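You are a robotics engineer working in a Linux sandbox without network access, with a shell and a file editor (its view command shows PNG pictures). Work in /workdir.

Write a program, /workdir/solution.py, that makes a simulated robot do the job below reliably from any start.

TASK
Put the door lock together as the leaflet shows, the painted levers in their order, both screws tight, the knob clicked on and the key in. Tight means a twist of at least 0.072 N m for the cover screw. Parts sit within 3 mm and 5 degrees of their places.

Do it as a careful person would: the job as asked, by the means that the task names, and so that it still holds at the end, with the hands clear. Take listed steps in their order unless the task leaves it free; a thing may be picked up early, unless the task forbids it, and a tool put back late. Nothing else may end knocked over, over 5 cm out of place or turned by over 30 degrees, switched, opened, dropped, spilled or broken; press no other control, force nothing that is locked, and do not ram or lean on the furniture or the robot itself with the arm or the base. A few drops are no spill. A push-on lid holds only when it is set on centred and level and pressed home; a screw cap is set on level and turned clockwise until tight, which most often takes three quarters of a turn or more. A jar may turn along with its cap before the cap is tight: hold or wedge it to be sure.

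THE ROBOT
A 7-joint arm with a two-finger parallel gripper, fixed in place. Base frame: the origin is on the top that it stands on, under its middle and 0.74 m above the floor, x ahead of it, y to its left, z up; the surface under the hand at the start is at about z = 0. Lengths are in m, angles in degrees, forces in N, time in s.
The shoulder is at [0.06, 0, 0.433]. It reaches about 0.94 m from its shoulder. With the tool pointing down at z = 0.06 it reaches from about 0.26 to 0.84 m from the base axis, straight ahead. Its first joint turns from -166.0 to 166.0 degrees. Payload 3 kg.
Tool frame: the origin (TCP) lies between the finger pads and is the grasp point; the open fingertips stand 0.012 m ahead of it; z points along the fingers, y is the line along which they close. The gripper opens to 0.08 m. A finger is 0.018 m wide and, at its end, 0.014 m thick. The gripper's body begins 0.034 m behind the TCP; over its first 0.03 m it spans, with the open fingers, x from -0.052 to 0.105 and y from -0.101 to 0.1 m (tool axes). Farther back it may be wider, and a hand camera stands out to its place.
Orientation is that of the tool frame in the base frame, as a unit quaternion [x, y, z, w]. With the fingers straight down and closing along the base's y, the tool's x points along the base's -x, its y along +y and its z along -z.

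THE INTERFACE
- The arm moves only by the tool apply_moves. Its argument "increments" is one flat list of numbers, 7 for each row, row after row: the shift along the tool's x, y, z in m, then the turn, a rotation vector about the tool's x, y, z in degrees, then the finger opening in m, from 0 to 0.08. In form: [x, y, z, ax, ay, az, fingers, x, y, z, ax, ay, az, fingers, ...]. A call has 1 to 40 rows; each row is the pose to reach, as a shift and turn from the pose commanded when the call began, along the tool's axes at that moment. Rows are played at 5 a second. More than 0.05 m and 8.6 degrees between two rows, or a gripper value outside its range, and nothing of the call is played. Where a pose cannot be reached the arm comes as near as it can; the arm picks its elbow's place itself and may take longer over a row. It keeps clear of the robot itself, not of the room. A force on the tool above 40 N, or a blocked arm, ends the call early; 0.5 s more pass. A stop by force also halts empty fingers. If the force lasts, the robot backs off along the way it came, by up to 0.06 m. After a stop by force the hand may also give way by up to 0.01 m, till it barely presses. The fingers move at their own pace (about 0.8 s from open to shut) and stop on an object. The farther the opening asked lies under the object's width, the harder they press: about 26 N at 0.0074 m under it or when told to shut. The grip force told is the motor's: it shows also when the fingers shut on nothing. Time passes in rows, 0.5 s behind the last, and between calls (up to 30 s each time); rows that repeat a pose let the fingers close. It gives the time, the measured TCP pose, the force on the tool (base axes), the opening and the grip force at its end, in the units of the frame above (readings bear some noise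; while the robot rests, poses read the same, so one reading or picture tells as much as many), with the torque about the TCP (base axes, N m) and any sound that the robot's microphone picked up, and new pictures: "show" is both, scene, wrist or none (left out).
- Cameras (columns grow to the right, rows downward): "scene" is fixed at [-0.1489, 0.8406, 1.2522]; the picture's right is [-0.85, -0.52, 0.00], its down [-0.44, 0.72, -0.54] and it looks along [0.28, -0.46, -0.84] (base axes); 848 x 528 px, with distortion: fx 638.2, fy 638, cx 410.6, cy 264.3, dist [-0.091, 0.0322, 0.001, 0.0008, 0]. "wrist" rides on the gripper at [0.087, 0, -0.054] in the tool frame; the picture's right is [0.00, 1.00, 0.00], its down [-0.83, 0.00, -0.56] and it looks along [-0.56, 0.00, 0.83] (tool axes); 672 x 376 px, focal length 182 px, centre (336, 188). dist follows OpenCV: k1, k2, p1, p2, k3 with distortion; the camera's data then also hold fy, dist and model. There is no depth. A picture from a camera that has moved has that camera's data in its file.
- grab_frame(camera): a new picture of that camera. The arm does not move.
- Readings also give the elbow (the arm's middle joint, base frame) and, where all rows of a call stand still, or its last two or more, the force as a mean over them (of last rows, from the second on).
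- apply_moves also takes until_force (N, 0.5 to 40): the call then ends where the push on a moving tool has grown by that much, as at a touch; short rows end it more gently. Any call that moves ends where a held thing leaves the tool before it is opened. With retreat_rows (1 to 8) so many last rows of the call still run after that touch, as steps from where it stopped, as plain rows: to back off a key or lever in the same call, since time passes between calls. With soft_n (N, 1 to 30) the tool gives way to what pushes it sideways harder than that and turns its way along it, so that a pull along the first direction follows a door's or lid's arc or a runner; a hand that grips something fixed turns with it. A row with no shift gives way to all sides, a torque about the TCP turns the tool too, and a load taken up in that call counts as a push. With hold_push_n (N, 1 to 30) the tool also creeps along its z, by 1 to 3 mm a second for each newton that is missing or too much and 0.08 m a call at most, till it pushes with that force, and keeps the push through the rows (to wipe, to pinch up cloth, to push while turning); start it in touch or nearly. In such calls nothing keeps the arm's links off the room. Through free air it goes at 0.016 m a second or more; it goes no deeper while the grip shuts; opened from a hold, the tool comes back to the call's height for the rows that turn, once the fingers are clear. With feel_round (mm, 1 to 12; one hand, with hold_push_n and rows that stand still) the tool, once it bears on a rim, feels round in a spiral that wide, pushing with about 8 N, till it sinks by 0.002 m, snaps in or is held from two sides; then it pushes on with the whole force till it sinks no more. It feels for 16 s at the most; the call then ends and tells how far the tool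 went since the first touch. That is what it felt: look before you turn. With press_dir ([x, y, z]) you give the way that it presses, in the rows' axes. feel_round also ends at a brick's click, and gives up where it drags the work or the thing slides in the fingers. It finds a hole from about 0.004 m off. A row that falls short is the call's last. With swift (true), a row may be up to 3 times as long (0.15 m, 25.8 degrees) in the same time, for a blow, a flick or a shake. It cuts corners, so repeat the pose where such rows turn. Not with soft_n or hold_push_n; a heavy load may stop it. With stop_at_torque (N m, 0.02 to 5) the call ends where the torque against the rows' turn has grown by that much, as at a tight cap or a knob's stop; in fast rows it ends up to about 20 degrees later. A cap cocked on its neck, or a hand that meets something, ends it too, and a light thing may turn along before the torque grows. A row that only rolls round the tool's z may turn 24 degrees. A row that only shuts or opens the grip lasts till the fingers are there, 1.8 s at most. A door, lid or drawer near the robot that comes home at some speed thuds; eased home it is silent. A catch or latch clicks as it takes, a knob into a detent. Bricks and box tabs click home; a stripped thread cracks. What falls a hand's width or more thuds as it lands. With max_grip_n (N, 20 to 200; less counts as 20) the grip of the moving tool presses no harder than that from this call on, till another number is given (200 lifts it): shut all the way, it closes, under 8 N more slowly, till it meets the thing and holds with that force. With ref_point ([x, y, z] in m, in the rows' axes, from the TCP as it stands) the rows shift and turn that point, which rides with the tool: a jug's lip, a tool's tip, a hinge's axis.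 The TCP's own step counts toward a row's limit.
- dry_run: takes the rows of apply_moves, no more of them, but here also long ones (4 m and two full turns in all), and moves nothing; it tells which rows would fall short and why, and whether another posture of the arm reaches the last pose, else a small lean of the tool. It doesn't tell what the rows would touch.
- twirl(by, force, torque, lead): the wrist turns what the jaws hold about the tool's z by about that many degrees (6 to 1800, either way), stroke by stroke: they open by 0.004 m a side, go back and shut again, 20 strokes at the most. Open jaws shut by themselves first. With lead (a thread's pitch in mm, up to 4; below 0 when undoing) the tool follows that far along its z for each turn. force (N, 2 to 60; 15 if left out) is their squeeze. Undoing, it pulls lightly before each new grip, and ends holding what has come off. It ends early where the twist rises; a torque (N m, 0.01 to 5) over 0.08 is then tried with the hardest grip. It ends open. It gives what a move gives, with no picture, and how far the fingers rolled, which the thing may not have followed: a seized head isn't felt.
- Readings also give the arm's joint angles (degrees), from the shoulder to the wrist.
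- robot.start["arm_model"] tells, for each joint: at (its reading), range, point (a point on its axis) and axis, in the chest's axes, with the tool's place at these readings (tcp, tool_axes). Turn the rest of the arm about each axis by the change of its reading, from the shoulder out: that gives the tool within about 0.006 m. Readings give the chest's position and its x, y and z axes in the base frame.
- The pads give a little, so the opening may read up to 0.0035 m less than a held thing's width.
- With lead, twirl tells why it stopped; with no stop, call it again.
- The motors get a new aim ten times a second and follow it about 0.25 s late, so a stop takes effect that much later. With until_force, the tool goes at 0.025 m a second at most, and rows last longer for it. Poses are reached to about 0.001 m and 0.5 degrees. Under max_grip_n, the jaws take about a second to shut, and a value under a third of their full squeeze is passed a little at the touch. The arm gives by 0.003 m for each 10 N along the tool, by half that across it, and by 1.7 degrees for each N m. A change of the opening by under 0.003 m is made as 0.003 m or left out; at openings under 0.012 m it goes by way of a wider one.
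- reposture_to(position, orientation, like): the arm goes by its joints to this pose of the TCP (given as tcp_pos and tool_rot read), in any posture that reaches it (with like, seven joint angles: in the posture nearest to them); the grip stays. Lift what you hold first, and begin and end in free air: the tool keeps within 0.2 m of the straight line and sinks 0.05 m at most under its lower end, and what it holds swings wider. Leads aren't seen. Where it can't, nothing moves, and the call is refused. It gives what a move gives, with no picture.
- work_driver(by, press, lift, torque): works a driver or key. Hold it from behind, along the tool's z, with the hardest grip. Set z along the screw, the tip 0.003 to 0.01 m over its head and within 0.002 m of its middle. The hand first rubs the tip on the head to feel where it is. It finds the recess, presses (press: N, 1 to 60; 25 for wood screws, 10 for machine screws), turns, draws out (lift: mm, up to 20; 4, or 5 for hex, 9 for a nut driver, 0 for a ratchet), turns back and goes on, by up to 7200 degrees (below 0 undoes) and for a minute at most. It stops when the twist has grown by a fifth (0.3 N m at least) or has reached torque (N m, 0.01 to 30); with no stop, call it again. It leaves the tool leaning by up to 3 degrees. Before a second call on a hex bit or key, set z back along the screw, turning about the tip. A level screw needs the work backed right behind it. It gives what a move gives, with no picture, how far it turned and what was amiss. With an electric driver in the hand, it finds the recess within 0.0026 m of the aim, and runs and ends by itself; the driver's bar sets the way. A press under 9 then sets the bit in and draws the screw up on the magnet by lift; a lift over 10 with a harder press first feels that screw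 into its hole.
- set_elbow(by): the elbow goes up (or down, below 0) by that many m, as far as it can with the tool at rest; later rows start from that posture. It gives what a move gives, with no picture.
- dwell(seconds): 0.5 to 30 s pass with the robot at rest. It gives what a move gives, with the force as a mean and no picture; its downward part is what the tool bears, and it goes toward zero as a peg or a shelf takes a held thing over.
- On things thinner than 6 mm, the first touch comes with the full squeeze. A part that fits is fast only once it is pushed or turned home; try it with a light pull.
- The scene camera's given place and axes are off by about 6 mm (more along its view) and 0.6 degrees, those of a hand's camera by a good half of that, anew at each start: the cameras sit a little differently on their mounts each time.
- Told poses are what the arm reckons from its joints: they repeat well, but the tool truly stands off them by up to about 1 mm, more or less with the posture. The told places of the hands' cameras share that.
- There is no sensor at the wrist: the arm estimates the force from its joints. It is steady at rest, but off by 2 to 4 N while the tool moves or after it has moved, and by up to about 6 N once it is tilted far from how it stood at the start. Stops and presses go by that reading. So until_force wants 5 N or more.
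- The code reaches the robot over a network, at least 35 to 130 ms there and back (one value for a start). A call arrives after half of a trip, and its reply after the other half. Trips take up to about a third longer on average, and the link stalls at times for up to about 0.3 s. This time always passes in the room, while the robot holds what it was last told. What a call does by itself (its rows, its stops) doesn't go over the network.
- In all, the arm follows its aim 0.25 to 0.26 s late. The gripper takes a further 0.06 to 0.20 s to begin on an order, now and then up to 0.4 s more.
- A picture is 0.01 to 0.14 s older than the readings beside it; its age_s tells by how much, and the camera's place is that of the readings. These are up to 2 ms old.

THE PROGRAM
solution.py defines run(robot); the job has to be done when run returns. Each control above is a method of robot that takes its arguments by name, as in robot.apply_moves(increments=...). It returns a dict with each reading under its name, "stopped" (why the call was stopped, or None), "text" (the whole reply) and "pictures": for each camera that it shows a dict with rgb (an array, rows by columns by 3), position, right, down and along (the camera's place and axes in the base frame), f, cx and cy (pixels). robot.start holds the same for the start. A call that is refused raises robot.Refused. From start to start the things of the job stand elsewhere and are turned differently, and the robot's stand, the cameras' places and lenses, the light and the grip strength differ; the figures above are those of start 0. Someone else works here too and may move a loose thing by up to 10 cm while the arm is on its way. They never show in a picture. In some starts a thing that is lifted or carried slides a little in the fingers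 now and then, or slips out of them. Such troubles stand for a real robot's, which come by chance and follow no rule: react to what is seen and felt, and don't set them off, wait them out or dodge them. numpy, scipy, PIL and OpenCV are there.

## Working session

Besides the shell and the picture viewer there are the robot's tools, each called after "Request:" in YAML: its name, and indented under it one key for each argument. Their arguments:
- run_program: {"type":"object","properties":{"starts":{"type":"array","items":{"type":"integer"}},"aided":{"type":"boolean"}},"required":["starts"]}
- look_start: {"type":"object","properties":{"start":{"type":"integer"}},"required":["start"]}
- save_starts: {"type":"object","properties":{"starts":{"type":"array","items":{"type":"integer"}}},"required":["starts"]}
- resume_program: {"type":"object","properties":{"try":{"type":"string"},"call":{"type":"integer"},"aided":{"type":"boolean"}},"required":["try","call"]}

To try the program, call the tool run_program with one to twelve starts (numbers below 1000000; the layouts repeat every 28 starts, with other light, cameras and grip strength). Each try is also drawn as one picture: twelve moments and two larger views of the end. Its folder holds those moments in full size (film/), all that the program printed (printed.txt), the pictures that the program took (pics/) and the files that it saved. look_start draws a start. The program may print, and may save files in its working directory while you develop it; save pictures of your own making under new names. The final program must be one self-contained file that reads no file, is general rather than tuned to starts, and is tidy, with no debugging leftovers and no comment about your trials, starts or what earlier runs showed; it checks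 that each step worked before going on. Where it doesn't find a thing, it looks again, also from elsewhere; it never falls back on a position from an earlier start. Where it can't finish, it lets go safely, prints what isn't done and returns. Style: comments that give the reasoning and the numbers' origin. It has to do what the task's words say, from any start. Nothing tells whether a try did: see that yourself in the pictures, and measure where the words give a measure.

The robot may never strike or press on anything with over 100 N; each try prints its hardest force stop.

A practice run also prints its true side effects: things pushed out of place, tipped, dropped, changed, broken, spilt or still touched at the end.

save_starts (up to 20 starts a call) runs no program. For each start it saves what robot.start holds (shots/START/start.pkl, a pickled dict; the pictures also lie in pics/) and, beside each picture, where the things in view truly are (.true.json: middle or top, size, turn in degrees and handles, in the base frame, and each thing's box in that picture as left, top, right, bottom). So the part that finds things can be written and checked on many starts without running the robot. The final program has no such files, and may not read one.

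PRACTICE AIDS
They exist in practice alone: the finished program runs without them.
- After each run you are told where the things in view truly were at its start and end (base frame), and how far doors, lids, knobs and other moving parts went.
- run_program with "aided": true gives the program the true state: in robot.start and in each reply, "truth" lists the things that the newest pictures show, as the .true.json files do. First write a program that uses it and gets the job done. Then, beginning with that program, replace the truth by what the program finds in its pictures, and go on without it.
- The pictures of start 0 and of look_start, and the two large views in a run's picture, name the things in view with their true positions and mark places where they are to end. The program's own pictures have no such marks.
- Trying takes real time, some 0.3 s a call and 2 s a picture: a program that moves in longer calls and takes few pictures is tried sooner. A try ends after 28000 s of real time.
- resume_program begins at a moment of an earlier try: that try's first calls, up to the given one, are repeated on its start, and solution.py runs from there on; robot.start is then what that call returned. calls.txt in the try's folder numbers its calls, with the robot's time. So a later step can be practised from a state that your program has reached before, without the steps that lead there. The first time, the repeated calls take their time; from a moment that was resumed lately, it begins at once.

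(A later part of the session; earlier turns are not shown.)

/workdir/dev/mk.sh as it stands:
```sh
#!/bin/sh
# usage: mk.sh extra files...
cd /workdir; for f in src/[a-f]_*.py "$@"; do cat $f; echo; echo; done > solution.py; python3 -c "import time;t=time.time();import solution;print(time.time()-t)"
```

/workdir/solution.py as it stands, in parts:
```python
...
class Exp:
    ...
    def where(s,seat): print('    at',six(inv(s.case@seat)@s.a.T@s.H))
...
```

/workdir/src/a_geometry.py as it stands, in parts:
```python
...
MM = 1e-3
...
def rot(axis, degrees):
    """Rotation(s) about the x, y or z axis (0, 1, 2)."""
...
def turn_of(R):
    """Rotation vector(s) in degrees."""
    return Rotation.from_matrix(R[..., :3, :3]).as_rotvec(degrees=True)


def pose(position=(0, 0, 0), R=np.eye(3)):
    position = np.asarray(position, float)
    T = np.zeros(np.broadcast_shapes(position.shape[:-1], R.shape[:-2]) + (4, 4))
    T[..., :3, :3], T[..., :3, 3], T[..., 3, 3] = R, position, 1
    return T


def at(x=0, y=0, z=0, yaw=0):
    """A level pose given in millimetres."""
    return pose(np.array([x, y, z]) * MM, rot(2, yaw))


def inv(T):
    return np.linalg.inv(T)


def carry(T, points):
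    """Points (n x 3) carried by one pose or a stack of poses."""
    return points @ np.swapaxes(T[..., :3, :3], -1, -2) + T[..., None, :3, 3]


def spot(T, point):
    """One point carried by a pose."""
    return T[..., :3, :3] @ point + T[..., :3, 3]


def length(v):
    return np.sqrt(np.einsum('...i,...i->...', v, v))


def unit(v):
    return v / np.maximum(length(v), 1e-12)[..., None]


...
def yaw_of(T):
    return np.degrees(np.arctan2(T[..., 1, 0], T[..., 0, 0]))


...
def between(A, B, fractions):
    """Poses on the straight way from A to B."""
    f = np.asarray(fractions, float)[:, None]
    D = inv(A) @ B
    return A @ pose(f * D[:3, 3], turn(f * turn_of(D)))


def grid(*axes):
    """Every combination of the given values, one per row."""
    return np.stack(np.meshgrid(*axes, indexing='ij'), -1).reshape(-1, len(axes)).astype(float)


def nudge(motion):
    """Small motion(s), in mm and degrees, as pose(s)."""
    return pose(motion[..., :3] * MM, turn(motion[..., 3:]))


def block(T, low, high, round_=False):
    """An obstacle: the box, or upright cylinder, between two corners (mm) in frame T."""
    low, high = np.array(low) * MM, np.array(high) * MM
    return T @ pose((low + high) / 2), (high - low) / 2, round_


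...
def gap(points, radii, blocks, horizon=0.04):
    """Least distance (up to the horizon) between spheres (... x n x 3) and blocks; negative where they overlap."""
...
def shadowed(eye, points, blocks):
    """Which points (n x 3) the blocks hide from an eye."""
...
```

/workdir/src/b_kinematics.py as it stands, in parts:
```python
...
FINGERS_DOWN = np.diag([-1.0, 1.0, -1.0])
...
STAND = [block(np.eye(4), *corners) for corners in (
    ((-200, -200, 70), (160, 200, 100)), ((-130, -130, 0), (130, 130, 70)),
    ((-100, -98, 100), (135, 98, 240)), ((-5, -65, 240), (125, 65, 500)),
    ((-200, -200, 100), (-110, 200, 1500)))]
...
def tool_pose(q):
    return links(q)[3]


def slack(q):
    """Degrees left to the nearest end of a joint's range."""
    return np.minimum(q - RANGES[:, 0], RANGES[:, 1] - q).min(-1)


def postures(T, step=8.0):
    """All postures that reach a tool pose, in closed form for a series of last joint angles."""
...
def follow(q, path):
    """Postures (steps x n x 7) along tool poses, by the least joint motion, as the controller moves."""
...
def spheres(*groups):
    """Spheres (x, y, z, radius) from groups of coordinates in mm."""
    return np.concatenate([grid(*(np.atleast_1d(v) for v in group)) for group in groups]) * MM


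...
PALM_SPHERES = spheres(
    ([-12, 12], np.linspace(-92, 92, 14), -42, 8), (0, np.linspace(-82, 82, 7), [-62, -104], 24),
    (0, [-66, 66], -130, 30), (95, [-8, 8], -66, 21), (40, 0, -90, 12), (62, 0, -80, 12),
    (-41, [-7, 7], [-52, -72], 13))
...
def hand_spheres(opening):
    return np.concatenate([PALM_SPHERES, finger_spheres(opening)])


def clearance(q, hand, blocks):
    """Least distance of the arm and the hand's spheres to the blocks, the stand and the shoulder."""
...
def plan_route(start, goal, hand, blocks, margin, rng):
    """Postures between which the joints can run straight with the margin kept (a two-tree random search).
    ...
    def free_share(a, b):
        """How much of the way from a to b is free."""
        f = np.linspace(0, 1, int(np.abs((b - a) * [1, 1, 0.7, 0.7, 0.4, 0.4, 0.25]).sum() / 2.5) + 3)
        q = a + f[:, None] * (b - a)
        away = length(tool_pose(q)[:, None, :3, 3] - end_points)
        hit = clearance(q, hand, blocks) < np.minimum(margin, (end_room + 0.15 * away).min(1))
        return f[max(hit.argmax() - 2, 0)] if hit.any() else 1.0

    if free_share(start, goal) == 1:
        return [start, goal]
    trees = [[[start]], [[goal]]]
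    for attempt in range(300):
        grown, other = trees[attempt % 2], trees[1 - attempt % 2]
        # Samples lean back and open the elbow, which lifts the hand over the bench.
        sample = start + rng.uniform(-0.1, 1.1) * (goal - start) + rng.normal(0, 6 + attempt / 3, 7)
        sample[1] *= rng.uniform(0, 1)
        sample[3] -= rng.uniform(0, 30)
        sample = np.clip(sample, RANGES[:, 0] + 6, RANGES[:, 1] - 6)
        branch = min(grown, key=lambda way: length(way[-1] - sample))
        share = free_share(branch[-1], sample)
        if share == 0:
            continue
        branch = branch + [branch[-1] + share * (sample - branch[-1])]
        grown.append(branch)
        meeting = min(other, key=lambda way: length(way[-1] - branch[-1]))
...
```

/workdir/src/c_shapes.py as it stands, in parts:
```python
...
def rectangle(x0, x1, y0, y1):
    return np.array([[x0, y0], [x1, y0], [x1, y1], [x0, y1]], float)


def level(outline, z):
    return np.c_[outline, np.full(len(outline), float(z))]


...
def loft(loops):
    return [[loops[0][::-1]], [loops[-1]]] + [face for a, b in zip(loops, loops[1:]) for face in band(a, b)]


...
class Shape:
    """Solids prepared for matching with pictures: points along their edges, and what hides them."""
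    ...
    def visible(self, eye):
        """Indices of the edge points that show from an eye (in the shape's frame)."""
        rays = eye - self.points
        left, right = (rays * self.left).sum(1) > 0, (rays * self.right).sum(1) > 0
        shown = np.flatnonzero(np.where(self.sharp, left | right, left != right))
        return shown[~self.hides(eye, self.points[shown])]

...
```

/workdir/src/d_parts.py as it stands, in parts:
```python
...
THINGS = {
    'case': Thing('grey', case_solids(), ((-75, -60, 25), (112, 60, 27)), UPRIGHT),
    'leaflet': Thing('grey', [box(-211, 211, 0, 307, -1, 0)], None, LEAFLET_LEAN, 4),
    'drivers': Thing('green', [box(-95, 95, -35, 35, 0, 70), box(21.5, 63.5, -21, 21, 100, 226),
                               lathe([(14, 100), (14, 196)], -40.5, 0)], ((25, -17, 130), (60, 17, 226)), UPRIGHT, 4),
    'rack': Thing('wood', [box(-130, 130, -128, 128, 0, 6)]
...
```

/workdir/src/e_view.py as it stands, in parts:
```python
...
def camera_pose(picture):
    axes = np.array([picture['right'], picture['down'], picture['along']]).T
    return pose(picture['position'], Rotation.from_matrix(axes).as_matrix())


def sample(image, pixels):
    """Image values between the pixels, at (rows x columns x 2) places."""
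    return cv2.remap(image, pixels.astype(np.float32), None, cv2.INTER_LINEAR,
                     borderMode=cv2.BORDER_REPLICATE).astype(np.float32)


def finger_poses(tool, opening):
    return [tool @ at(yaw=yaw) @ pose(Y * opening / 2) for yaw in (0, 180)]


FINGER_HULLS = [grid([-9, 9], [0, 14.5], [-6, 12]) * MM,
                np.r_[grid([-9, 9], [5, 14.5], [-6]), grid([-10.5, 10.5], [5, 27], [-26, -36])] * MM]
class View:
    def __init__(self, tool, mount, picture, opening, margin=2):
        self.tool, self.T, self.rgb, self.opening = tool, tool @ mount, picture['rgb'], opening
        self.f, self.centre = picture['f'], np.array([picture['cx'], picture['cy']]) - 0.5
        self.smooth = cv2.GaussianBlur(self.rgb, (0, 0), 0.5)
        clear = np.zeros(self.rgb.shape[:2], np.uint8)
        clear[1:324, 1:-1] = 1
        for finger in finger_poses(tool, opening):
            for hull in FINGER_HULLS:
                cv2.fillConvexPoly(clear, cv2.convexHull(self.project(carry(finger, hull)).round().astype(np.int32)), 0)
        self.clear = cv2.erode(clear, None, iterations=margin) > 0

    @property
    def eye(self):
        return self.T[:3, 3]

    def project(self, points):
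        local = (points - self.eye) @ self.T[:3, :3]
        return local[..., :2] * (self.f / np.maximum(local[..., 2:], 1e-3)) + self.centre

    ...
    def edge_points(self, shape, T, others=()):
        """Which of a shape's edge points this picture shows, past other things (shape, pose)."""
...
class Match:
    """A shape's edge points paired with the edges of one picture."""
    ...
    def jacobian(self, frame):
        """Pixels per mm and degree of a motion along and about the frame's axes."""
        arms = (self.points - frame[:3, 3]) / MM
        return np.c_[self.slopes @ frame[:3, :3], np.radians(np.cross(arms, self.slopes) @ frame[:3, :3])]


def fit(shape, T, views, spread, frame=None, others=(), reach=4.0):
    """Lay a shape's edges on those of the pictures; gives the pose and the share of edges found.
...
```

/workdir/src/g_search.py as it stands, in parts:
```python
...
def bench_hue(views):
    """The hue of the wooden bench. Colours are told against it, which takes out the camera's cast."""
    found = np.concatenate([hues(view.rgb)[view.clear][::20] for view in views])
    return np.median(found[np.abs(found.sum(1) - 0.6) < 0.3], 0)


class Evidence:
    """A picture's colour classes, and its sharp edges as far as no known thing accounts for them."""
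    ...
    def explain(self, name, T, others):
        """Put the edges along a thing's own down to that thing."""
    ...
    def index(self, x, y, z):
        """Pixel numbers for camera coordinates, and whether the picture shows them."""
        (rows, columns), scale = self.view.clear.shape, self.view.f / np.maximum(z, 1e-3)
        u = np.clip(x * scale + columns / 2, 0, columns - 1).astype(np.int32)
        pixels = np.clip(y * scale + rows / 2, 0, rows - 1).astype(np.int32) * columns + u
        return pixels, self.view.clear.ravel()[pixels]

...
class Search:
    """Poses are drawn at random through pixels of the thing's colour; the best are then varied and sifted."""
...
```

View /workdir/v/a.png

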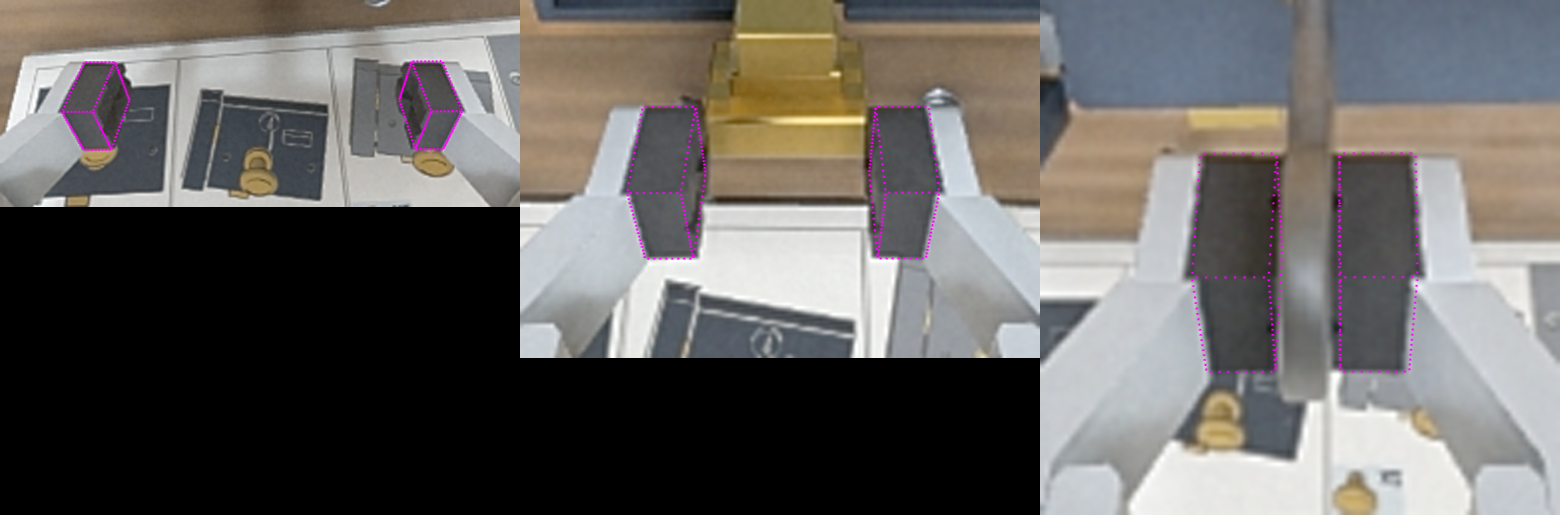

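```bash
cd /workdir; python3 - <<'E'
import re
p='src/e_view.py'; s=open(p).read()
s=s.replace('''    def __init__(self, tool, mount, picture, opening, margin=2):
        self.tool, self.T, self.rgb, self.opening = tool, tool @ mount, picture['rgb'], opening
        self.f, self.centre = picture['f'], np.array([picture['cx'], picture['cy']]) - 0.5
        self.smooth = cv2.GaussianBlur(self.rgb, (0, 0), 0.5)
        clear = np.zeros(self.rgb.shape[:2], np.uint8)
        clear[1:324, 1:-1] = 1
        for finger in finger_poses(tool, opening):
            for hull in FINGER_HULLS:
                cv2.fillConvexPoly(clear, cv2.convexHull(self.project(carry(finger, hull)).round().astype(np.int32)), 0)
        self.clear = cv2.erode(clear, None, iterations=margin) > 0
''','''    def __init__(self, tool, mount, picture, opening):
        self.tool, self.rgb, self.opening = tool, picture['rgb'], opening
        self.f, self.centre = picture['f'], np.array([picture['cx'], picture['cy']]) - 0.5
        self.smooth = cv2.GaussianBlur(self.rgb, (0, 0), 0.5)
        self.remount(mount)

    def remount(self, mount):
        """Place the camera, and mask the fingers and the hand's body, which begins at row 324."""
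        self.T, clear = self.tool @ mount, np.zeros(self.rgb.shape[:2], np.uint8)
        clear[1:324, 1:-1] = 1
        for finger in finger_poses(self.tool, self.opening):
            for hull in FINGER_HULLS:
                cv2.fillConvexPoly(clear, cv2.convexHull(self.project(carry(finger, hull)).round().astype(np.int32)), 0)
        self.clear = cv2.erode(clear, None, iterations=2) > 0
''')
s=s.replace('''FINGER_HULLS =''','''# The hand camera in the tool frame, as the pictures' data tell it.
TOLD_MOUNT = camera_pose({'position': (0.08667, 0, -0.053), 'right': Y, 'down': (-0.827, 0, -0.5622),
                          'along': (-0.5622, 0, 0.827)})
PAD = Shape([loft([level(rectangle(-8.8, 8.8, 1.1, 8.6), -5.2), level(rectangle(-8.8, 8.8, 1.1, 9.6), 9.8)])], 1)
FINGER_HULLS =''')
s+='''

def mount_from_pads(views):
    """The camera's mount, shifted so that the dark finger pads lie on their pictures (to about 1 mm)."""
    shifts, total = grid(*[np.arange(-10, 11)] * 3) * MM, 0
    for view in views:
        light = np.log(view.smooth.sum(-1, dtype=np.float32) + 30)
        for T in finger_poses(view.tool, view.opening):
            rim = PAD.points[PAD.visible(spot(inv(T), view.eye))][::3] - PAD.middle
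            inner, outer = (sample(light, view.project(carry(T, PAD.middle + scale * rim)
                                                       - (shifts @ view.tool[:3, :3].T)[:, None]))
                            for scale in (0.87, 1.13))
            total += np.clip(outer - inner, -0.4, 0.4).sum(1)
    return pose(shifts[total.argmax()]) @ TOLD_MOUNT


def calibrate(views, mount, case):
    """Fit the camera's mount and the case's pose together to pictures from many sides.

    The case fixes how the camera is turned, the finger pads where it sits. Each picture
    may also be shifted by a few tenths of a mm, as the arm's reckoning varies with its posture.
    """
    stiffness = 1 / np.r_[2, 2, 2, 0.5, 0.5, 0.5, 5, 5, 1, 0.1, 0.1, 2, np.full(3 * len(views), 0.35)] ** 2
    total, shape = np.zeros(len(stiffness)), THINGS['case']
    for reach in np.geomspace(5, 1.2, 12):
        H, g = np.diag(stiffness), -stiffness * total
        for view, own in zip(views, np.arange(12, len(total)).reshape(-1, 3)):
            view.remount(mount)
            T = pose(total[own] * MM) @ case
            match = Match(view, shape, T, view.edge_points(shape, T), reach)
            terms = [(match, np.c_[-match.jacobian(view.T), match.jacobian(T), match.slopes], np.r_[:12, own])]
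            for T in finger_poses(view.tool, view.opening):
                shown = PAD.visible(spot(inv(T), view.eye))
                match = Match(view, PAD, T, shown[PAD.points[shown, 1] > 1.5 * MM], min(reach, 3))
                terms.append((match, -match.jacobian(view.T), np.r_[:6]))
            for match, J, columns in terms:
                H[np.ix_(columns, columns)] += J.T * match.weights @ J
                g[columns] += J.T * match.weights @ match.errors
        step = np.linalg.solve(H, g)
        total, mount, case = total + step, mount @ nudge(step[:6]), case @ nudge(step[6:12])
    return mount, case
'''
open(p,'w').write(s)

p='src/b_kinematics.py'; s=open(p).read()
s=s.replace('''    if free_share(start, goal) == 1:
        return [start, goal]
''','''    if free_share(start, goal) == 1:
        return [start, goal]
    for height in end_points[:, 2].max() + np.array([0, 0.03, 0.07, 0.12, 0.18, 0.26]):
        raised = [follow([q], pose(np.linspace(0, height - z, 5)[1:, None] * Z) @ tool_pose(q))[-1, 0]
                  for q, z in zip(ends, end_points[:, 2]) if height > z + 5 * MM]
        route = [start, *raised, goal]
        if all(slack(q) > 2 for q in raised) and all(free_share(a, b) == 1 for a, b in zip(route, route[1:])):
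            return route
''')
s=s.replace("((-130, -130, 0), (130, 130, 70)),","((-130, -130, 0), (130, 130, 70), True),")
open(p,'w').write(s)
E
cat > src/f_arm.py <<'E'
# ----------------------------------------------------------------------------
# Moving the arm
# ----------------------------------------------------------------------------

class Setback(Exception):
    """A step did not work out; the text says how."""


class Arm:
    def __init__(self, robot):
        self.robot, self.rng, self.mount = robot, np.random.default_rng(0), TOLD_MOUNT
        self.note(robot.start)
        self.aim, self.opening = self.T, min(self.width, 0.08)
        self.load = np.zeros((0, 4))

    def note(self, reply):
        self.reply, self.stopped = reply, reply.get('stopped')
        self.q, self.force = np.array(reply['joint angles']), np.array(reply['ft_force'])
        self.T = pose(reply['tcp_pos'], Rotation.from_quat(reply['tool_rot']).as_matrix())
        self.width = reply['gripper_width']

    def outline(self):
        """The hand and what it carries, as spheres."""
        return np.concatenate([hand_spheres(max(self.width, self.opening)), self.load])

    def play(self, poses, opening=None, **options):
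        """One row for each pose. Rows count from the pose last commanded, so that is kept track of."""
        self.opening = self.opening if opening is None else float(np.clip(opening, 0, 0.08))
        steps = inv(self.aim) @ np.array(poses)
        rows = np.c_[steps[:, :3, 3], turn_of(steps), np.full(len(steps), self.opening)]
        self.note(self.robot.apply_moves(increments=rows.ravel().tolist(), **options))
        yielded = self.stopped or 'hold_push_n' in options or 'soft_n' in options
        self.aim = self.T if yielded else poses[-1]

    def line(self, goal, step=0.03, still=0, **options):
        way = inv(self.aim) @ goal
        count = int(max(length(way[:3, 3]) / step, length(turn_of(way)) / 7)) + 1
        poses = list(between(self.aim, goal, np.arange(1, count + 1) / count)) + [goal] * still
        for first in range(0, len(poses), 40):
            self.play(poses[first:first + 40], **options)
            if self.stopped:
                break

    def posture_for(self, T, blocks):
        """The best posture for a pose, or None: elbow up, far from the joints' ends, near the present one."""
        q = postures(T)
        q = q[slack(q) > 4]
        room = clearance(q, PALM_SPHERES[:1], blocks)
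        cost = (0.3 * np.abs(q - self.q).sum(1) + np.abs(q[:, 2]) - 10 * np.minimum(slack(q), 25)
                - 5 * np.minimum(room / MM, 30))
        return q[np.where(room > 8 * MM, cost, np.inf).argmin()] if (room > 8 * MM).any() else None

    def travel(self, goal, blocks):
        """Go to a posture by the joints, 25 mm clear of everything."""
        route = plan_route(self.q, goal, self.outline(), blocks, 25 * MM, self.rng)
        if route is None:
            raise Setback('no free way for the arm')
        for a, b in zip(route, route[1:]):
            count = int(np.abs((b - a) * [1, 1, 1, 1, 1, 1, 0.3]).max() / 60) + 1
            for q in np.linspace(a, b, count + 1)[1:]:
                T = tool_pose(q)
                self.note(self.robot.reposture_to(position=T[:3, 3].tolist(), like=q.tolist(),
                                                  orientation=Rotation.from_matrix(T[:3, :3]).as_quat().tolist()))
                self.aim = self.T if self.stopped else T
                if self.stopped:
                    raise Setback('the arm was stopped on its way')

    def look(self):
        self.play([self.aim], show='wrist')
        picture = self.reply['pictures']['wrist']
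        self.T = camera_pose(picture) @ inv(TOLD_MOUNT)
        return View(self.T, self.mount, picture, self.width)
E
cat > src/h_bench.py <<'E'
# ----------------------------------------------------------------------------
# What is known of the bench, and looking it over
# ----------------------------------------------------------------------------

FIXTURES = [name for name, thing in THINGS.items() if not thing.loose]
PARTS = [name for name, thing in THINGS.items() if thing.loose]


def slab(height):
    return block(np.eye(4), (-3000, -3000, -200), (3000, 3000, height))


def spread_over(area, spacing=0.025):
    """Points all over an area, at the height of a lying part."""
    T, half, _ = area
    points = carry(T, grid(*(np.arange(-h, h + MM, spacing) for h in half[:2]), [0]))
    return points * [1, 1, 0] + 18 * MM * Z


class Bench:
    def __init__(self, arm):
        self.arm, self.rng, self.poses = arm, arm.rng, {}
        self.unknown_height = 265

    def others(self, *left_out):
        return [(THINGS[name], T) for name, T in self.poses.items() if name not in left_out]

    def frame(self):
        """The bench's own axes, from the foot of the leaflet: x along the bench, y toward the wall."""
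        return pose(self.poses['leaflet'][:3, 3], rot(2, yaw_of(self.poses['leaflet'])))

    def blocks(self, *left_out):
        """The bench, the wall, the leaflet with its easel, and the other known things as obstacles."""
        room = [slab(0)]
        if 'leaflet' in self.poses:
            room += [block(self.frame(), (-3000, 220, 0), (3000, 600, 2000)),
                     block(self.poses['leaflet'], (-213, 0, -100), (213, 310, 2))]
        return room + [b for thing, T in self.others('leaflet', *left_out) for b in thing.blocks(T)]

    def vantages(self, points, distance, blocks):
        """Free tool poses that look at some of the points, and how well each shows each point (0 to 1)."""
        rng, count = self.rng, 1500
        R = rot(2, rng.uniform(0, 360, count)) @ FINGERS_DOWN @ rot(1, rng.choice([0, 0, 0, 15, 30], count))
        rays = np.c_[rng.normal(0, 0.4, count), rng.uniform(-0.85, 0.2, count), np.ones(count)]
        rays = carry(self.arm.mount, rays * distance * rng.triangular(0.7, 0.8, 1.7, (count, 1)))
        tools, hand = pose(rng.choice(points, count) - np.einsum('nij,nj->ni', R, rays), R), self.arm.outline()
        tools = tools[gap(carry(tools, hand[:, :3]), hand[:, 3], blocks + STAND) > 28 * MM]
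        cameras = tools @ self.arm.mount
        x, y, z = np.moveaxis(carry(inv(cameras), points), -1, 0)
        rays = unit(cameras[:, None, :3, 3] - points).astype(np.float32)
        # The picture spans 1.85 by 1.03 focal lengths each way, and the fingers begin 0.29 below its middle.
        framed = (np.abs(x) < 1.6 * z) & (y > -0.93 * z) & (y < 0.27 * z) & (rays[..., 2] > 0.55)
        return tools, rays, framed * (distance / np.maximum(z, distance)) ** 3

    def look_over(self, points, distance, times, *left_out):
        """Pictures that show each point from so many sides and from about that distance, as far as can be."""
        arm, screens = self.arm, self.blocks(*left_out) + STAND
        blocks = self.blocks() + [slab(self.unknown_height)]
        tools, rays, worth = self.vantages(points, distance, blocks)
        wanted, checked, views, enough = np.full(len(points), float(times)), np.zeros(len(tools), bool), [], 0.3
        while len(tools):
            way = inv(arm.T) @ tools
            gain = worth @ np.sqrt(wanted / times)
            best = (gain / (1 + length(way[:, :3, 3]) + length(turn_of(way)) / 300) * (gain > enough)).argmax()
            if gain[best] <= enough:
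                break
            if not checked[best]:
                checked[best], framed = True, np.flatnonzero(worth[best])
                worth[best, framed] *= ~shadowed(spot(tools[best], arm.mount[:3, 3]), points[framed], screens)
                continue
            seen, q = worth[best].copy(), arm.posture_for(tools[best], blocks)
            worth[best] = 0
            if q is None:
                continue
            arm.travel(q, blocks)
            views.append(arm.look())
            enough, wanted = max(enough, 0.06 * gain[best]), np.maximum(wanted - (seen > 0.5 * seen.max()), 0)
            # A second picture tells something new only from 30 degrees or more to the side.
            worth *= 1 - (seen > 0.5 * seen.max()) * np.clip(1 - length(rays - rays[best]) / 0.5, 0, 1)
        return views

    def ring_of_views(self):
        """Pictures from high above, all round the robot; the fingers stand differently in each, for calibrating."""
        arm, views = self.arm, []
        arm.line(at(z=max(0, 340 - arm.aim[2, 3] / MM)) @ arm.aim)
        for i, azimuth in enumerate(np.arange(-75, 76, 25) * (-1 if arm.aim[1, 3] > 0 else 1)):
            radius, pitch = ((470, 10), (380, 20))[i % 2]
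            T = at(yaw=azimuth) @ at(radius, 0, 340) @ pose(R=FINGERS_DOWN @ rot(1, pitch))
            arm.travel(arm.posture_for(T, []), [slab(self.unknown_height)])
            arm.play([arm.aim] * 5, (20 + 10 * i) * MM)
            views.append(arm.look())
        return views

    def find_fixtures(self, views):
        evidence, everywhere = [Evidence(view, self.wood) for view in views], slab(400)
        for name in FIXTURES:
            thing = THINGS[name]
            T, score = Search(thing, evidence, self.blocks(name, 'leaflet') + STAND, self.rng).run(block(np.eye(4), (-300, -1100, -100), (1100, 1100, 400)))[0]
            T, found = fit(thing, T, views, [5, 5, 0.1, 0.05, 0.05, 3], others=self.others(name), reach=3)
            print(name, six(T), score, found)
            if score > 0.6:
                self.poses[name] = T
                for picture in evidence:
                    picture.explain(name, T, self.others(name))

    def workplace(self, margin):
        """The stretch of the bench that the fixtures stand on, and so many mm more to either side."""
        along = [spot(inv(self.frame()), self.poses[name][:3, 3])[0] / MM for name in FIXTURES if name in self.poses]
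        return block(self.frame(), (min(along) - margin, -600, -100), (max(along) + margin, 100, 400))
E
cat > dev/exp_lib.py <<'E'
import pickle, os, sys, builtins, time
np.set_printoptions(precision=2, suppress=True, linewidth=170)
def six(T): return np.r_[T[:3,3]*1000,turn_of(T)]
def print(*a):
    with open('dbg.txt','a') as f: builtins.print(*[round(float(x),3) if isinstance(x,(float,np.floating)) else x for x in a],file=f)
def pack(v): return dict(tool=v.tool,picture=dict(rgb=v.rgb,f=v.f,cx=v.centre[0]+.5,cy=v.centre[1]+.5),opening=v.opening)
E
cat > dev/exp1.py <<'E'
def run(robot):
    a=Arm(robot); b=Bench(a); log={}; truth={}
    note=a.note
    def n2(r):
        note(r)
        for t in r.get('truth',[]): truth[t['name']]=t
    a.note=n2
    try:
        V=b.ring_of_views(); log['ring']=[pack(v) for v in V]
        a.mount=mount_from_pads(V); print('pads',six(inv(TOLD_MOUNT)@a.mount))
        for v in V: v.remount(a.mount)
        b.wood=bench_hue(V); b.find_fixtures(V)
        P=spread_over(b.workplace(300),.06)
        W=b.look_over(P,.5,1); log['high']=[pack(v) for v in W]; print('high',len(W),a.reply['clock'])
        b.find_fixtures(V+W)
        if len(b.poses)<5: return
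        b.unknown_height=80
        C=b.look_over(carry(b.poses['case'],grid([-80,0,100],[-60,0,60],[46])*MM),.22,6,'case'); log['case']=[pack(v) for v in C]
        a.mount,b.poses['case']=calibrate(C,a.mount,b.poses['case']); print('cal',len(C),six(inv(TOLD_MOUNT)@a.mount),six(b.poses['case']),a.reply['clock'])
        del V,W,C
        S=b.look_over(spread_over(b.workplace(300)),.24,3); log['survey']=[pack(v) for v in S]; print('survey',len(S),a.reply['clock'],time.process_time())
    finally:
        log.update(poses=b.poses,mount=a.mount,truth=truth); pickle.dump(log,open('log.pkl','wb'))
E
sed -i 's/\[a-f\]/[a-z]/' dev/mk.sh; dev/mk.sh dev/exp_lib.py dev/exp1.py; df -h /workdir | tail -1
```

```text
1.846754550933838
/dev/vda        252G  2.1G   80G   3% /
```

Request:
run_program:
  starts: [0,18]
  aided: true

```text
start 0: the program crashed; ended at 123 s after 69 calls; force stops 1, the hardest at 82 N; side effects: none; picture: runs/014_start0/film.png
truly, at the start (base frame, m): deadbolt middle [0.194, 0.565, 0.013], turned -89.0 degrees; red-painted lock lever middle [0.386, 0.518, 0.016], turned -88.0 degrees; blue-painted lock lever middle [0.229, 0.513, 0.016], turned -88.0 degrees; yellow-painted lock lever middle [0.436, 0.519, 0.016], turned -88.0 degrees; green-painted lock lever middle [0.333, 0.516, 0.016], turned -88.0 degrees; orange-painted lock lever middle [0.28, 0.514, 0.016], turned -88.0 degrees; latch bolt middle [0.299, 0.423, 0.015], turned 4.0 degrees; lock cover middle [0.207, -0.058, 0.007], turned -92.0 degrees; bolt keep middle [0.261, -0.216, 0.012], turned -63.0 degrees; follower middle [0.455, 0.104, 0.011], turned -54.0 degrees; latch spring middle [0.273, 0.652, 0.007], turned 92.0 degrees; snib middle [0.44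, 0.154, 0.01], turned 84.0 degrees; square spindle middle [0.386, -0.099, 0.033], turned -102.0 degrees; door key middle [0.38, -0.144, 0.042], turned -102.0 degrees; knob rose middle [0.526, 0.519, 0.005], turned -154.0 degrees; cover screw middle [0.461, 0.208, 0.008], turned 157.0 degrees
truly, at the end (base frame, m): deadbolt middle [0.194, 0.565, 0.013], turned -89.0 degrees; red-painted lock lever middle [0.386, 0.518, 0.016], turned -88.0 degrees; blue-painted lock lever middle [0.229, 0.513, 0.016], turned -88.0 degrees; yellow-painted lock lever middle [0.436, 0.519, 0.016], turned -88.0 degrees; green-painted lock lever middle [0.333, 0.516, 0.016], turned -88.0 degrees; orange-painted lock lever middle [0.28, 0.514, 0.016], turned -88.0 degrees; latch bolt middle [0.299, 0.423, 0.015], turned 4.0 degrees; lock cover middle [0.207, -0.058, 0.007], turned -92.0 degrees; bolt keep middle [0.261, -0.216, 0.012], turned -63.0 degrees; follower middle [0.455, 0.104, 0.011], turned -54.0 degrees; latch spring middle [0.273, 0.652, 0.007], turned 92.0 degrees; snib middle [0.44, 0.154, 0.01], turned 84.0 degrees; square spindle middle [0.386, -0.099, 0.033], turned -102.0 degrees; door key middle [0.38, -0.144, 0.042], turned -102.0 degrees; knob rose middle [0.526, 0.519, 0.005], turned -154.0 degrees; cover screw middle [0.487, 0.055, 0.008], turned -107.0 degrees
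Traceback (most recent call last):
  File "solution.py", line 1128, in run
    S=b.look_over(spread_over(b.workplace(300)),.24,3); log['survey']=[pack(v) for v in S]; print('survey',len(S),a.reply['clock'],time.process_time())
  File "solution.py", line 1063, in look_over
    arm.travel(q, blocks)
    ~~~~~~~~~~^^^^^^^^^^^
  File "solution.py", line 783, in travel
    raise Setback('the arm was stopped on its way')
<run_path>.Setback: the arm was stopped on its way

start 18: the program ran to its end; ended at 64 s after 34 calls; force stops 0; side effects: none; picture: runs/014_start18/film.png
truly, at the start (base frame, m): deadbolt middle [0.0, 0.368, 0.027], turned -126.0 degrees; red-painted lock lever middle [0.042, 0.387, 0.016], turned -7.0 degrees; blue-painted lock lever middle [0.022, 0.231, 0.016], turned -7.0 degrees; yellow-painted lock lever middle [0.047, 0.43, 0.016], turned -14.0 degrees; green-painted lock lever middle [0.031, 0.335, 0.029], turned -7.0 degrees; orange-painted lock lever middle [0.028, 0.282, 0.016], turned -7.0 degrees; latch bolt middle [0.038, 0.491, 0.012], turned 146.0 degrees; lock cover middle [0.609, 0.125, 0.007], turned -33.0 degrees; bolt keep middle [0.799, 0.191, 0.012], turned 25.0 degrees; follower middle [0.31, 0.449, 0.011], turned 19.0 degrees; latch spring middle [0.29, 0.369, 0.007], turned -169.0 degrees; snib middle [0.283, 0.282, 0.01], turned 98.0 degrees; square spindle middle [0.696, 0.307, 0.033], turned -4.0 degrees; door key middle [0.741, 0.307, 0.042], turned -4.0 degrees; knob rose middle [0.379, 0.061, 0.005], turned 66.0 degrees; cover screw middle [0.567, 0.122, 0.021], turned 54.0 degrees
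truly, at the end (base frame, m): deadbolt middle [0.0, 0.368, 0.027], turned -126.0 degrees; red-painted lock lever middle [0.042, 0.387, 0.016], turned -7.0 degrees; blue-painted lock lever middle [0.022, 0.231, 0.016], turned -7.0 degrees; yellow-painted lock lever middle [0.047, 0.43, 0.016], turned -14.0 degrees; green-painted lock lever middle [0.031, 0.335, 0.029], turned -7.0 degrees; orange-painted lock lever middle [0.028, 0.282, 0.016], turned -7.0 degrees; latch bolt middle [0.038, 0.491, 0.012], turned 146.0 degrees; lock cover middle [0.609, 0.125, 0.007], turned -33.0 degrees; bolt keep middle [0.799, 0.191, 0.012], turned 25.0 degrees; follower middle [0.31, 0.449, 0.011], turned 19.0 degrees; latch spring middle [0.29, 0.369, 0.007], turned -169.0 degrees; snib middle [0.283, 0.282, 0.01], turned 98.0 degrees; square spindle middle [0.696, 0.307, 0.033], turned -4.0 degrees; door key middle [0.741, 0.307, 0.042], turned -4.0 degrees; knob rose middle [0.379, 0.061, 0.005], turned 66.0 degrees; cover screw middle [0.567, 0.122, 0.021], turned 54.0 degrees
```

```bash
cd /workdir; tail -n 30 runs/014_*/dbg.txt
```

```text
==> runs/014_start0/dbg.txt <==
pads [-2.    3.9  -2.18  0.    0.    0.  ]
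case [316.58 185.55   0.03   0.     0.01 -89.96] 1.044 0.721
leaflet [511.78 231.93   0.51  45.89 -46.08 -81.46] 0.817 0.529
drivers [495.74 -95.02  -0.    -0.01  -0.   -91.44] 0.877 0.499
rack [338.65 445.83   0.11   0.02   0.02 -88.31] 1.068 0.686
pin block [389.84 -88.16  -0.     0.    -0.    77.74] 1.237 0.817
high 4 63.0
case [316.43 185.43   0.04  -0.     0.01 -90.  ] 1.115 0.707
leaflet [-103.7  -560.42    0.51   46.01   45.88   81.08] 0.709 0.207
drivers [495.43 -95.05   0.01  -0.01  -0.   -91.27] 0.84 0.468
rack [338.36 445.75   0.12   0.03   0.02 -88.29] 1.061 0.624
pin block [389.72 -88.13   0.01   0.    -0.    77.77] 1.208 0.795
cal 8 [-1.57  3.4  -1.18  0.08 -0.18 -0.02] [316.28 184.72  -0.27   0.    -0.02 -90.18] 101.0

==> runs/014_start18/dbg.txt <==
pads [ 0.   -1.62 -4.73  0.    0.    0.  ]
case [413.64 315.39   0.01  -0.    -0.     0.13] 1.021 0.668
leaflet [394.6  511.52   0.52  59.    -0.97  -1.75] 0.871 0.565
drivers [715.53 470.21   0.     0.    -0.   157.88] 0.386 0.211
rack [104.86 326.68   0.03   0.01  -0.01  -7.14] 1.044 0.714
pin block [684.28 307.96   0.    -0.     0.    -4.05] 1.098 0.622
high 4 64.2
case [414.27 315.2   -0.08  -0.    -0.01   0.1 ] 1.05 0.671
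leaflet [ 465.58  704.75    0.51    8.53  -83.54 -147.65] 0.762 0.311
drivers [-51.14 434.14   0.    -0.    -0.   171.16] 0.178 0.145
rack [383.22  36.33  -0.    -0.     0.   -95.33] 0.629 0.133
pin block [-238.89 -836.76    0.      0.      0.   -128.03] 1.042 0.338
```

```bash
cd /workdir; python3 - <<'E'
p='src/h_bench.py'; s=open(p).read()
a=s.index('    def find_fixtures'); b=s.index('    def workplace')
s=s[:a]+'''    def find_fixtures(self, views):
        """Other jobs stand farther along the bench, so all is sought round the case once that is found."""
        evidence = [Evidence(view, self.wood) for view in views]
        for name in FIXTURES:
            thing = THINGS[name]
            area = around(self.poses['case'], 550) if 'case' in self.poses else around(np.eye(4), 950)
            guesses = [] if name in self.poses else Search(thing, evidence, self.blocks() + STAND, self.rng).run(area)
            for T, score in guesses[:1]:
                T, found = fit(thing, T, views, [5, 5, 0.1, 0.05, 0.05, 3], others=self.others(), reach=3)
                print(name, six(T), score, found)
                if score > 0.65 and found > 0.33:
                    self.poses[name] = T
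            if name in self.poses:
                for picture in evidence:
                    picture.explain(name, self.poses[name], self.others(name))

'''+s[b:]
s=s.replace('''def spread_over(''','''def around(T, radius):
    """The area within so many mm of a pose."""
    return block(pose(T[:3, 3] * [1, 1, 0]), (-radius, -radius, -100), (radius, radius, 400), True)


def spread_over(''').replace('''    return points * [1, 1, 0] + 18 * MM * Z''','''    return points[gap(points[:, None], 0, [area]) < MM] * [1, 1, 0] + 18 * MM * Z''')
open(p,'w').write(s)
p='dev/exp1.py'; s=open(p).read()
a=s.index('        P=spread'); b=s.index('        if len(b.poses)<5')
s=s[:a]+'''        if len(b.poses)<5:
            W=b.look_over(spread_over(b.workplace(300),.06),.5,2); log['high']=[pack(v) for v in W]; print('high',len(W),a.reply['clock'])
            b.find_fixtures(V+W)
'''+s[b:].replace('del V,W,C','del V,C')
open(p,'w').write(s)
E
dev/mk.sh dev/exp_lib.py dev/exp1.py
```

```text
1.4167699813842773
```

Request:
run_program:
  starts: [0,18,9,5]
  aided: true

```text
start 0: the program crashed; ended at 104 s after 63 calls; force stops 0; side effects: none; picture: runs/015_start0/film.png
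truly, at the start (base frame, m): deadbolt middle [0.194, 0.565, 0.013], turned -89.0 degrees; red-painted lock lever middle [0.386, 0.518, 0.016], turned -88.0 degrees; blue-painted lock lever middle [0.229, 0.513, 0.016], turned -88.0 degrees; yellow-painted lock lever middle [0.436, 0.519, 0.016], turned -88.0 degrees; green-painted lock lever middle [0.333, 0.516, 0.016], turned -88.0 degrees; orange-painted lock lever middle [0.28, 0.514, 0.016], turned -88.0 degrees; latch bolt middle [0.299, 0.423, 0.015], turned 4.0 degrees; lock cover middle [0.207, -0.058, 0.007], turned -92.0 degrees; bolt keep middle [0.261, -0.216, 0.012], turned -63.0 degrees; follower middle [0.455, 0.104, 0.011], turned -54.0 degrees; latch spring middle [0.273, 0.652, 0.007], turned 92.0 degrees; snib middle [0.44, 0.154, 0.01], turned 84.0 degrees; square spindle middle [0.386, -0.099, 0.033], turned -102.0 degrees; door key middle [0.38, -0.144, 0.042], turned -102.0 degrees; knob rose middle [0.526, 0.519, 0.005], turned -154.0 degrees; cover screw middle [0.461, 0.208, 0.008], turned 157.0 degrees
truly, at the end (base frame, m): deadbolt middle [0.194, 0.565, 0.013], turned -89.0 degrees; red-painted lock lever middle [0.386, 0.518, 0.016], turned -88.0 degrees; blue-painted lock lever middle [0.229, 0.513, 0.016], turned -88.0 degrees; yellow-painted lock lever middle [0.436, 0.519, 0.016], turned -88.0 degrees; green-painted lock lever middle [0.333, 0.516, 0.016], turned -88.0 degrees; orange-painted lock lever middle [0.28, 0.514, 0.016], turned -88.0 degrees; latch bolt middle [0.299, 0.423, 0.015], turned 4.0 degrees; lock cover middle [0.207, -0.058, 0.007], turned -92.0 degrees; bolt keep middle [0.261, -0.216, 0.012], turned -63.0 degrees; follower middle [0.455, 0.104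, 0.011], turned -54.0 degrees; latch spring middle [0.273, 0.652, 0.007], turned 92.0 degrees; snib middle [0.44, 0.154, 0.01], turned 84.0 degrees; square spindle middle [0.386, -0.099, 0.033], turned -102.0 degrees; door key middle [0.38, -0.144, 0.042], turned -102.0 degrees; knob rose middle [0.526, 0.519, 0.005], turned -154.0 degrees; oval door knob middle [0.046, 0.273, 0.024], turned -74.0 degrees
Traceback (most recent call last):
  File "solution.py", line 1137, in run
    S=b.look_over(spread_over(b.workplace(300)),.24,3); log['survey']=[pack(v) for v in S]; print('survey',len(S),a.reply['clock'],time.process_time())
  File "solution.py", line 1068, in look_over
    arm.travel(q, blocks)
    ~~~~~~~~~~^^^^^^^^^^^
  File "solution.py", line 779, in travel
    self.note(self.robot.reposture_to(position=T[:3, 3].tolist(), like=q.tolist(),
              ~~~~~~~~~~~~~~~~~~~~~~~^^^^^^^^^^^^^^^^^^^^^^^^^^^^^^^^^^^^^^^^^^^^^
Refused: it found no way there; nothing moved

start 18: the program ran to its end; ended at 197 s after 109 calls; force stops 0; side effects: none; picture: runs/015_start18/film.png
truly, at the start (base frame, m): deadbolt middle [0.0, 0.368, 0.027], turned -126.0 degrees; red-painted lock lever middle [0.042, 0.387, 0.016], turned -7.0 degrees; blue-painted lock lever middle [0.022, 0.231, 0.016], turned -7.0 degrees; yellow-painted lock lever middle [0.047, 0.43, 0.016], turned -14.0 degrees; green-painted lock lever middle [0.031, 0.335, 0.029], turned -7.0 degrees; orange-painted lock lever middle [0.028, 0.282, 0.016], turned -7.0 degrees; latch bolt middle [0.038, 0.491, 0.012], turned 146.0 degrees; lock cover middle [0.609, 0.125, 0.007], turned -33.0 degrees; bolt keep middle [0.799, 0.191, 0.012], turned 25.0 degrees; follower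 middle [0.31, 0.449, 0.011], turned 19.0 degrees; latch spring middle [0.29, 0.369, 0.007], turned -169.0 degrees; snib middle [0.283, 0.282, 0.01], turned 98.0 degrees; square spindle middle [0.696, 0.307, 0.033], turned -4.0 degrees; door key middle [0.741, 0.307, 0.042], turned -4.0 degrees; knob rose middle [0.379, 0.061, 0.005], turned 66.0 degrees; cover screw middle [0.567, 0.122, 0.021], turned 54.0 degrees
truly, at the end (base frame, m): deadbolt middle [0.0, 0.368, 0.027], turned -126.0 degrees; red-painted lock lever middle [0.042, 0.387, 0.016], turned -7.0 degrees; blue-painted lock lever middle [0.022, 0.231, 0.016], turned -7.0 degrees; yellow-painted lock lever middle [0.047, 0.43, 0.016], turned -14.0 degrees; green-painted lock lever middle [0.031, 0.335, 0.029], turned -7.0 degrees; orange-painted lock lever middle [0.028, 0.282, 0.016], turned -7.0 degrees; latch bolt middle [0.038, 0.491, 0.012], turned 146.0 degrees; lock cover middle [0.609, 0.125, 0.007], turned -33.0 degrees; bolt keep middle [0.799, 0.191, 0.012], turned 25.0 degrees; follower middle [0.31, 0.449, 0.011], turned 19.0 degrees; latch spring middle [0.29, 0.369, 0.007], turned -169.0 degrees; snib middle [0.283, 0.282, 0.01], turned 98.0 degrees; square spindle middle [0.696, 0.307, 0.033], turned -4.0 degrees; door key middle [0.741, 0.307, 0.042], turned -4.0 degrees; knob rose middle [0.379, 0.061, 0.005], turned 66.0 degrees; cover screw middle [0.567, 0.122, 0.021], turned 54.0 degrees

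start 9: the program crashed; ended at 107 s after 65 calls; force stops 0; side effects: none; picture: runs/015_start9/film.png
truly, at the start (base frame, m): deadbolt middle [0.309, 0.059, 0.023], turned -177.0 degrees; red-painted lock lever middle [0.342, 0.119, 0.016], turned -92.0 degrees; blue-painted lock lever middle [0.185, 0.125, 0.016], turned -92.0 degrees; yellow-painted lock lever middle [0.392, 0.117, 0.016], turned -92.0 degrees; green-painted lock lever middle [0.29, 0.121, 0.016], turned -92.0 degrees; orange-painted lock lever middle [0.236, 0.123, 0.016], turned -92.0 degrees; latch bolt middle [0.39, -0.074, 0.019], turned -39.0 degrees; lock cover middle [0.185, -0.556, 0.007], turned -90.0 degrees; bolt keep middle [0.228, -0.733, 0.012], turned 115.0 degrees; follower middle [0.369, -0.194, 0.011], turned -178.0 degrees; latch spring middle [0.268, -0.107, 0.007], turned 6.0 degrees; snib middle [0.399, -0.351, 0.01], turned -10.0 degrees; square spindle middle [0.357, -0.558, 0.033], turned -76.0 degrees; door key middle [0.371, -0.6, 0.042], turned -76.0 degrees; knob rose middle [0.496, 0.104, 0.005], turned 76.0 degrees; cover screw middle [0.15, -0.548, 0.009], turned 20.0 degrees
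truly, at the end (base frame, m): deadbolt middle [0.309, 0.059, 0.023], turned -177.0 degrees; red-painted lock lever middle [0.342, 0.119, 0.016], turned -92.0 degrees; blue-painted lock lever middle [0.185, 0.125, 0.016], turned -92.0 degrees; yellow-painted lock lever middle [0.392, 0.117, 0.016], turned -92.0 degrees; green-painted lock lever middle [0.29, 0.121, 0.016], turned -92.0 degrees; orange-painted lock lever middle [0.236, 0.123, 0.016], turned -92.0 degrees; latch bolt middle [0.39, -0.074, 0.019], turned -39.0 degrees; lock cover middle [0.185, -0.556, 0.007], turned -90.0 degrees; bolt keep middle [0.228, -0.733, 0.012], turned 115.0 degrees; follower middle [0.369, -0.194, 0.011], turned -178.0 degrees; latch spring middle [0.268, -0.107, 0.007], turned 6.0 degrees; snib middle [0.399, -0.351, 0.01], turned -10.0 degrees; square spindle middle [0.357, -0.558, 0.033], turned -76.0 degrees; door key middle [0.371, -0.6, 0.042], turned -76.0 degrees; knob rose middle [0.496, 0.104, 0.005], turned 76.0 degrees; cover screw middle [0.15, -0.548, 0.009], turned 20.0 degrees
Traceback (most recent call last):
  File "solution.py", line 1137, in run
    S=b.look_over(spread_over(b.workplace(300)),.24,3); log['survey']=[pack(v) for v in S]; print('survey',len(S),a.reply['clock'],time.process_time())
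  File "solution.py", line 1068, in look_over
    arm.travel(q, blocks)
    ~~~~~~~~~~^^^^^^^^^^^
  File "solution.py", line 779, in travel
    self.note(self.robot.reposture_to(position=T[:3, 3].tolist(), like=q.tolist(),
              ~~~~~~~~~~~~~~~~~~~~~~~^^^^^^^^^^^^^^^^^^^^^^^^^^^^^^^^^^^^^^^^^^^^^
Refused: it found no way there; nothing moved

start 5: the program crashed; ended at 123 s after 71 calls; force stops 0; side effects: none; picture: runs/015_start5/film.png
truly, at the start (base frame, m): deadbolt middle [0.696, 0.09, 0.021], turned 90.0 degrees; red-painted lock lever middle [0.628, 0.06, 0.016], turned -139.0 degrees; blue-painted lock lever middle [0.529, 0.174, 0.019], turned -161.0 degrees; yellow-painted lock lever middle [0.66, 0.022, 0.016], turned -140.0 degrees; green-painted lock lever middle [0.594, 0.1, 0.016], turned -139.0 degrees; orange-painted lock lever middle [0.558, 0.139, 0.016], turned -139.0 degrees; latch bolt middle [0.507, 0.197, 0.021], turned -38.0 degrees; lock cover middle [0.046, -0.264, 0.007], turned -149.0 degrees; bolt keep middle [-0.01, -0.487, 0.012], turned 23.0 degrees; follower middle [0.311, -0.331, 0.011], turned 8.0 degrees; latch spring middle [0.509, -0.158, 0.007], turned 159.0 degrees; snib middle [0.435, -0.21, 0.01], turned -111.0 degrees; square spindle middle [0.139, -0.414, 0.033], turned -145.0 degrees; door key middle [0.104, -0.443, 0.042], turned -145.0 degrees; knob rose middle [0.455, 0.034, 0.011], turned 112.0 degrees; oval door knob middle [0.293, -0.01, 0.024], turned 95.0 degrees
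truly, at the end (base frame, m): deadbolt middle [0.696, 0.09, 0.021], turned 90.0 degrees; red-painted lock lever middle [0.628, 0.06, 0.016], turned -139.0 degrees; blue-painted lock lever middle [0.529, 0.174, 0.019], turned -161.0 degrees; yellow-painted lock lever middle [0.66, 0.022, 0.016], turned -140.0 degrees; green-painted lock lever middle [0.594, 0.1, 0.016], turned -139.0 degrees; orange-painted lock lever middle [0.558, 0.139, 0.016], turned -139.0 degrees; latch bolt middle [0.507, 0.197, 0.021], turned -38.0 degrees; lock cover middle [0.046, -0.264, 0.007], turned -149.0 degrees; bolt keep middle [-0.01, -0.487, 0.012], turned 23.0 degrees; follower middle [0.311, -0.331, 0.011], turned 8.0 degrees; latch spring middle [0.509, -0.158, 0.007], turned 159.0 degrees; snib middle [0.435, -0.21, 0.01], turned -111.0 degrees; square spindle middle [0.139, -0.414, 0.033], turned -145.0 degrees; door key middle [0.104, -0.443, 0.042], turned -145.0 degrees; knob rose middle [0.455, 0.034, 0.011], turned 112.0 degrees; cover screw middle [0.184, -0.28, 0.008], turned 124.0 degrees
Traceback (most recent call last):
  File "solution.py", line 1137, in run
    S=b.look_over(spread_over(b.workplace(300)),.24,3); log['survey']=[pack(v) for v in S]; print('survey',len(S),a.reply['clock'],time.process_time())
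  File "solution.py", line 1068, in look_over
    arm.travel(q, blocks)
    ~~~~~~~~~~^^^^^^^^^^^
  File "solution.py", line 779, in travel
    self.note(self.robot.reposture_to(position=T[:3, 3].tolist(), like=q.tolist(),
              ~~~~~~~~~~~~~~~~~~~~~~~^^^^^^^^^^^^^^^^^^^^^^^^^^^^^^^^^^^^^^^^^^^^^
Refused: it found no way there; nothing moved
```

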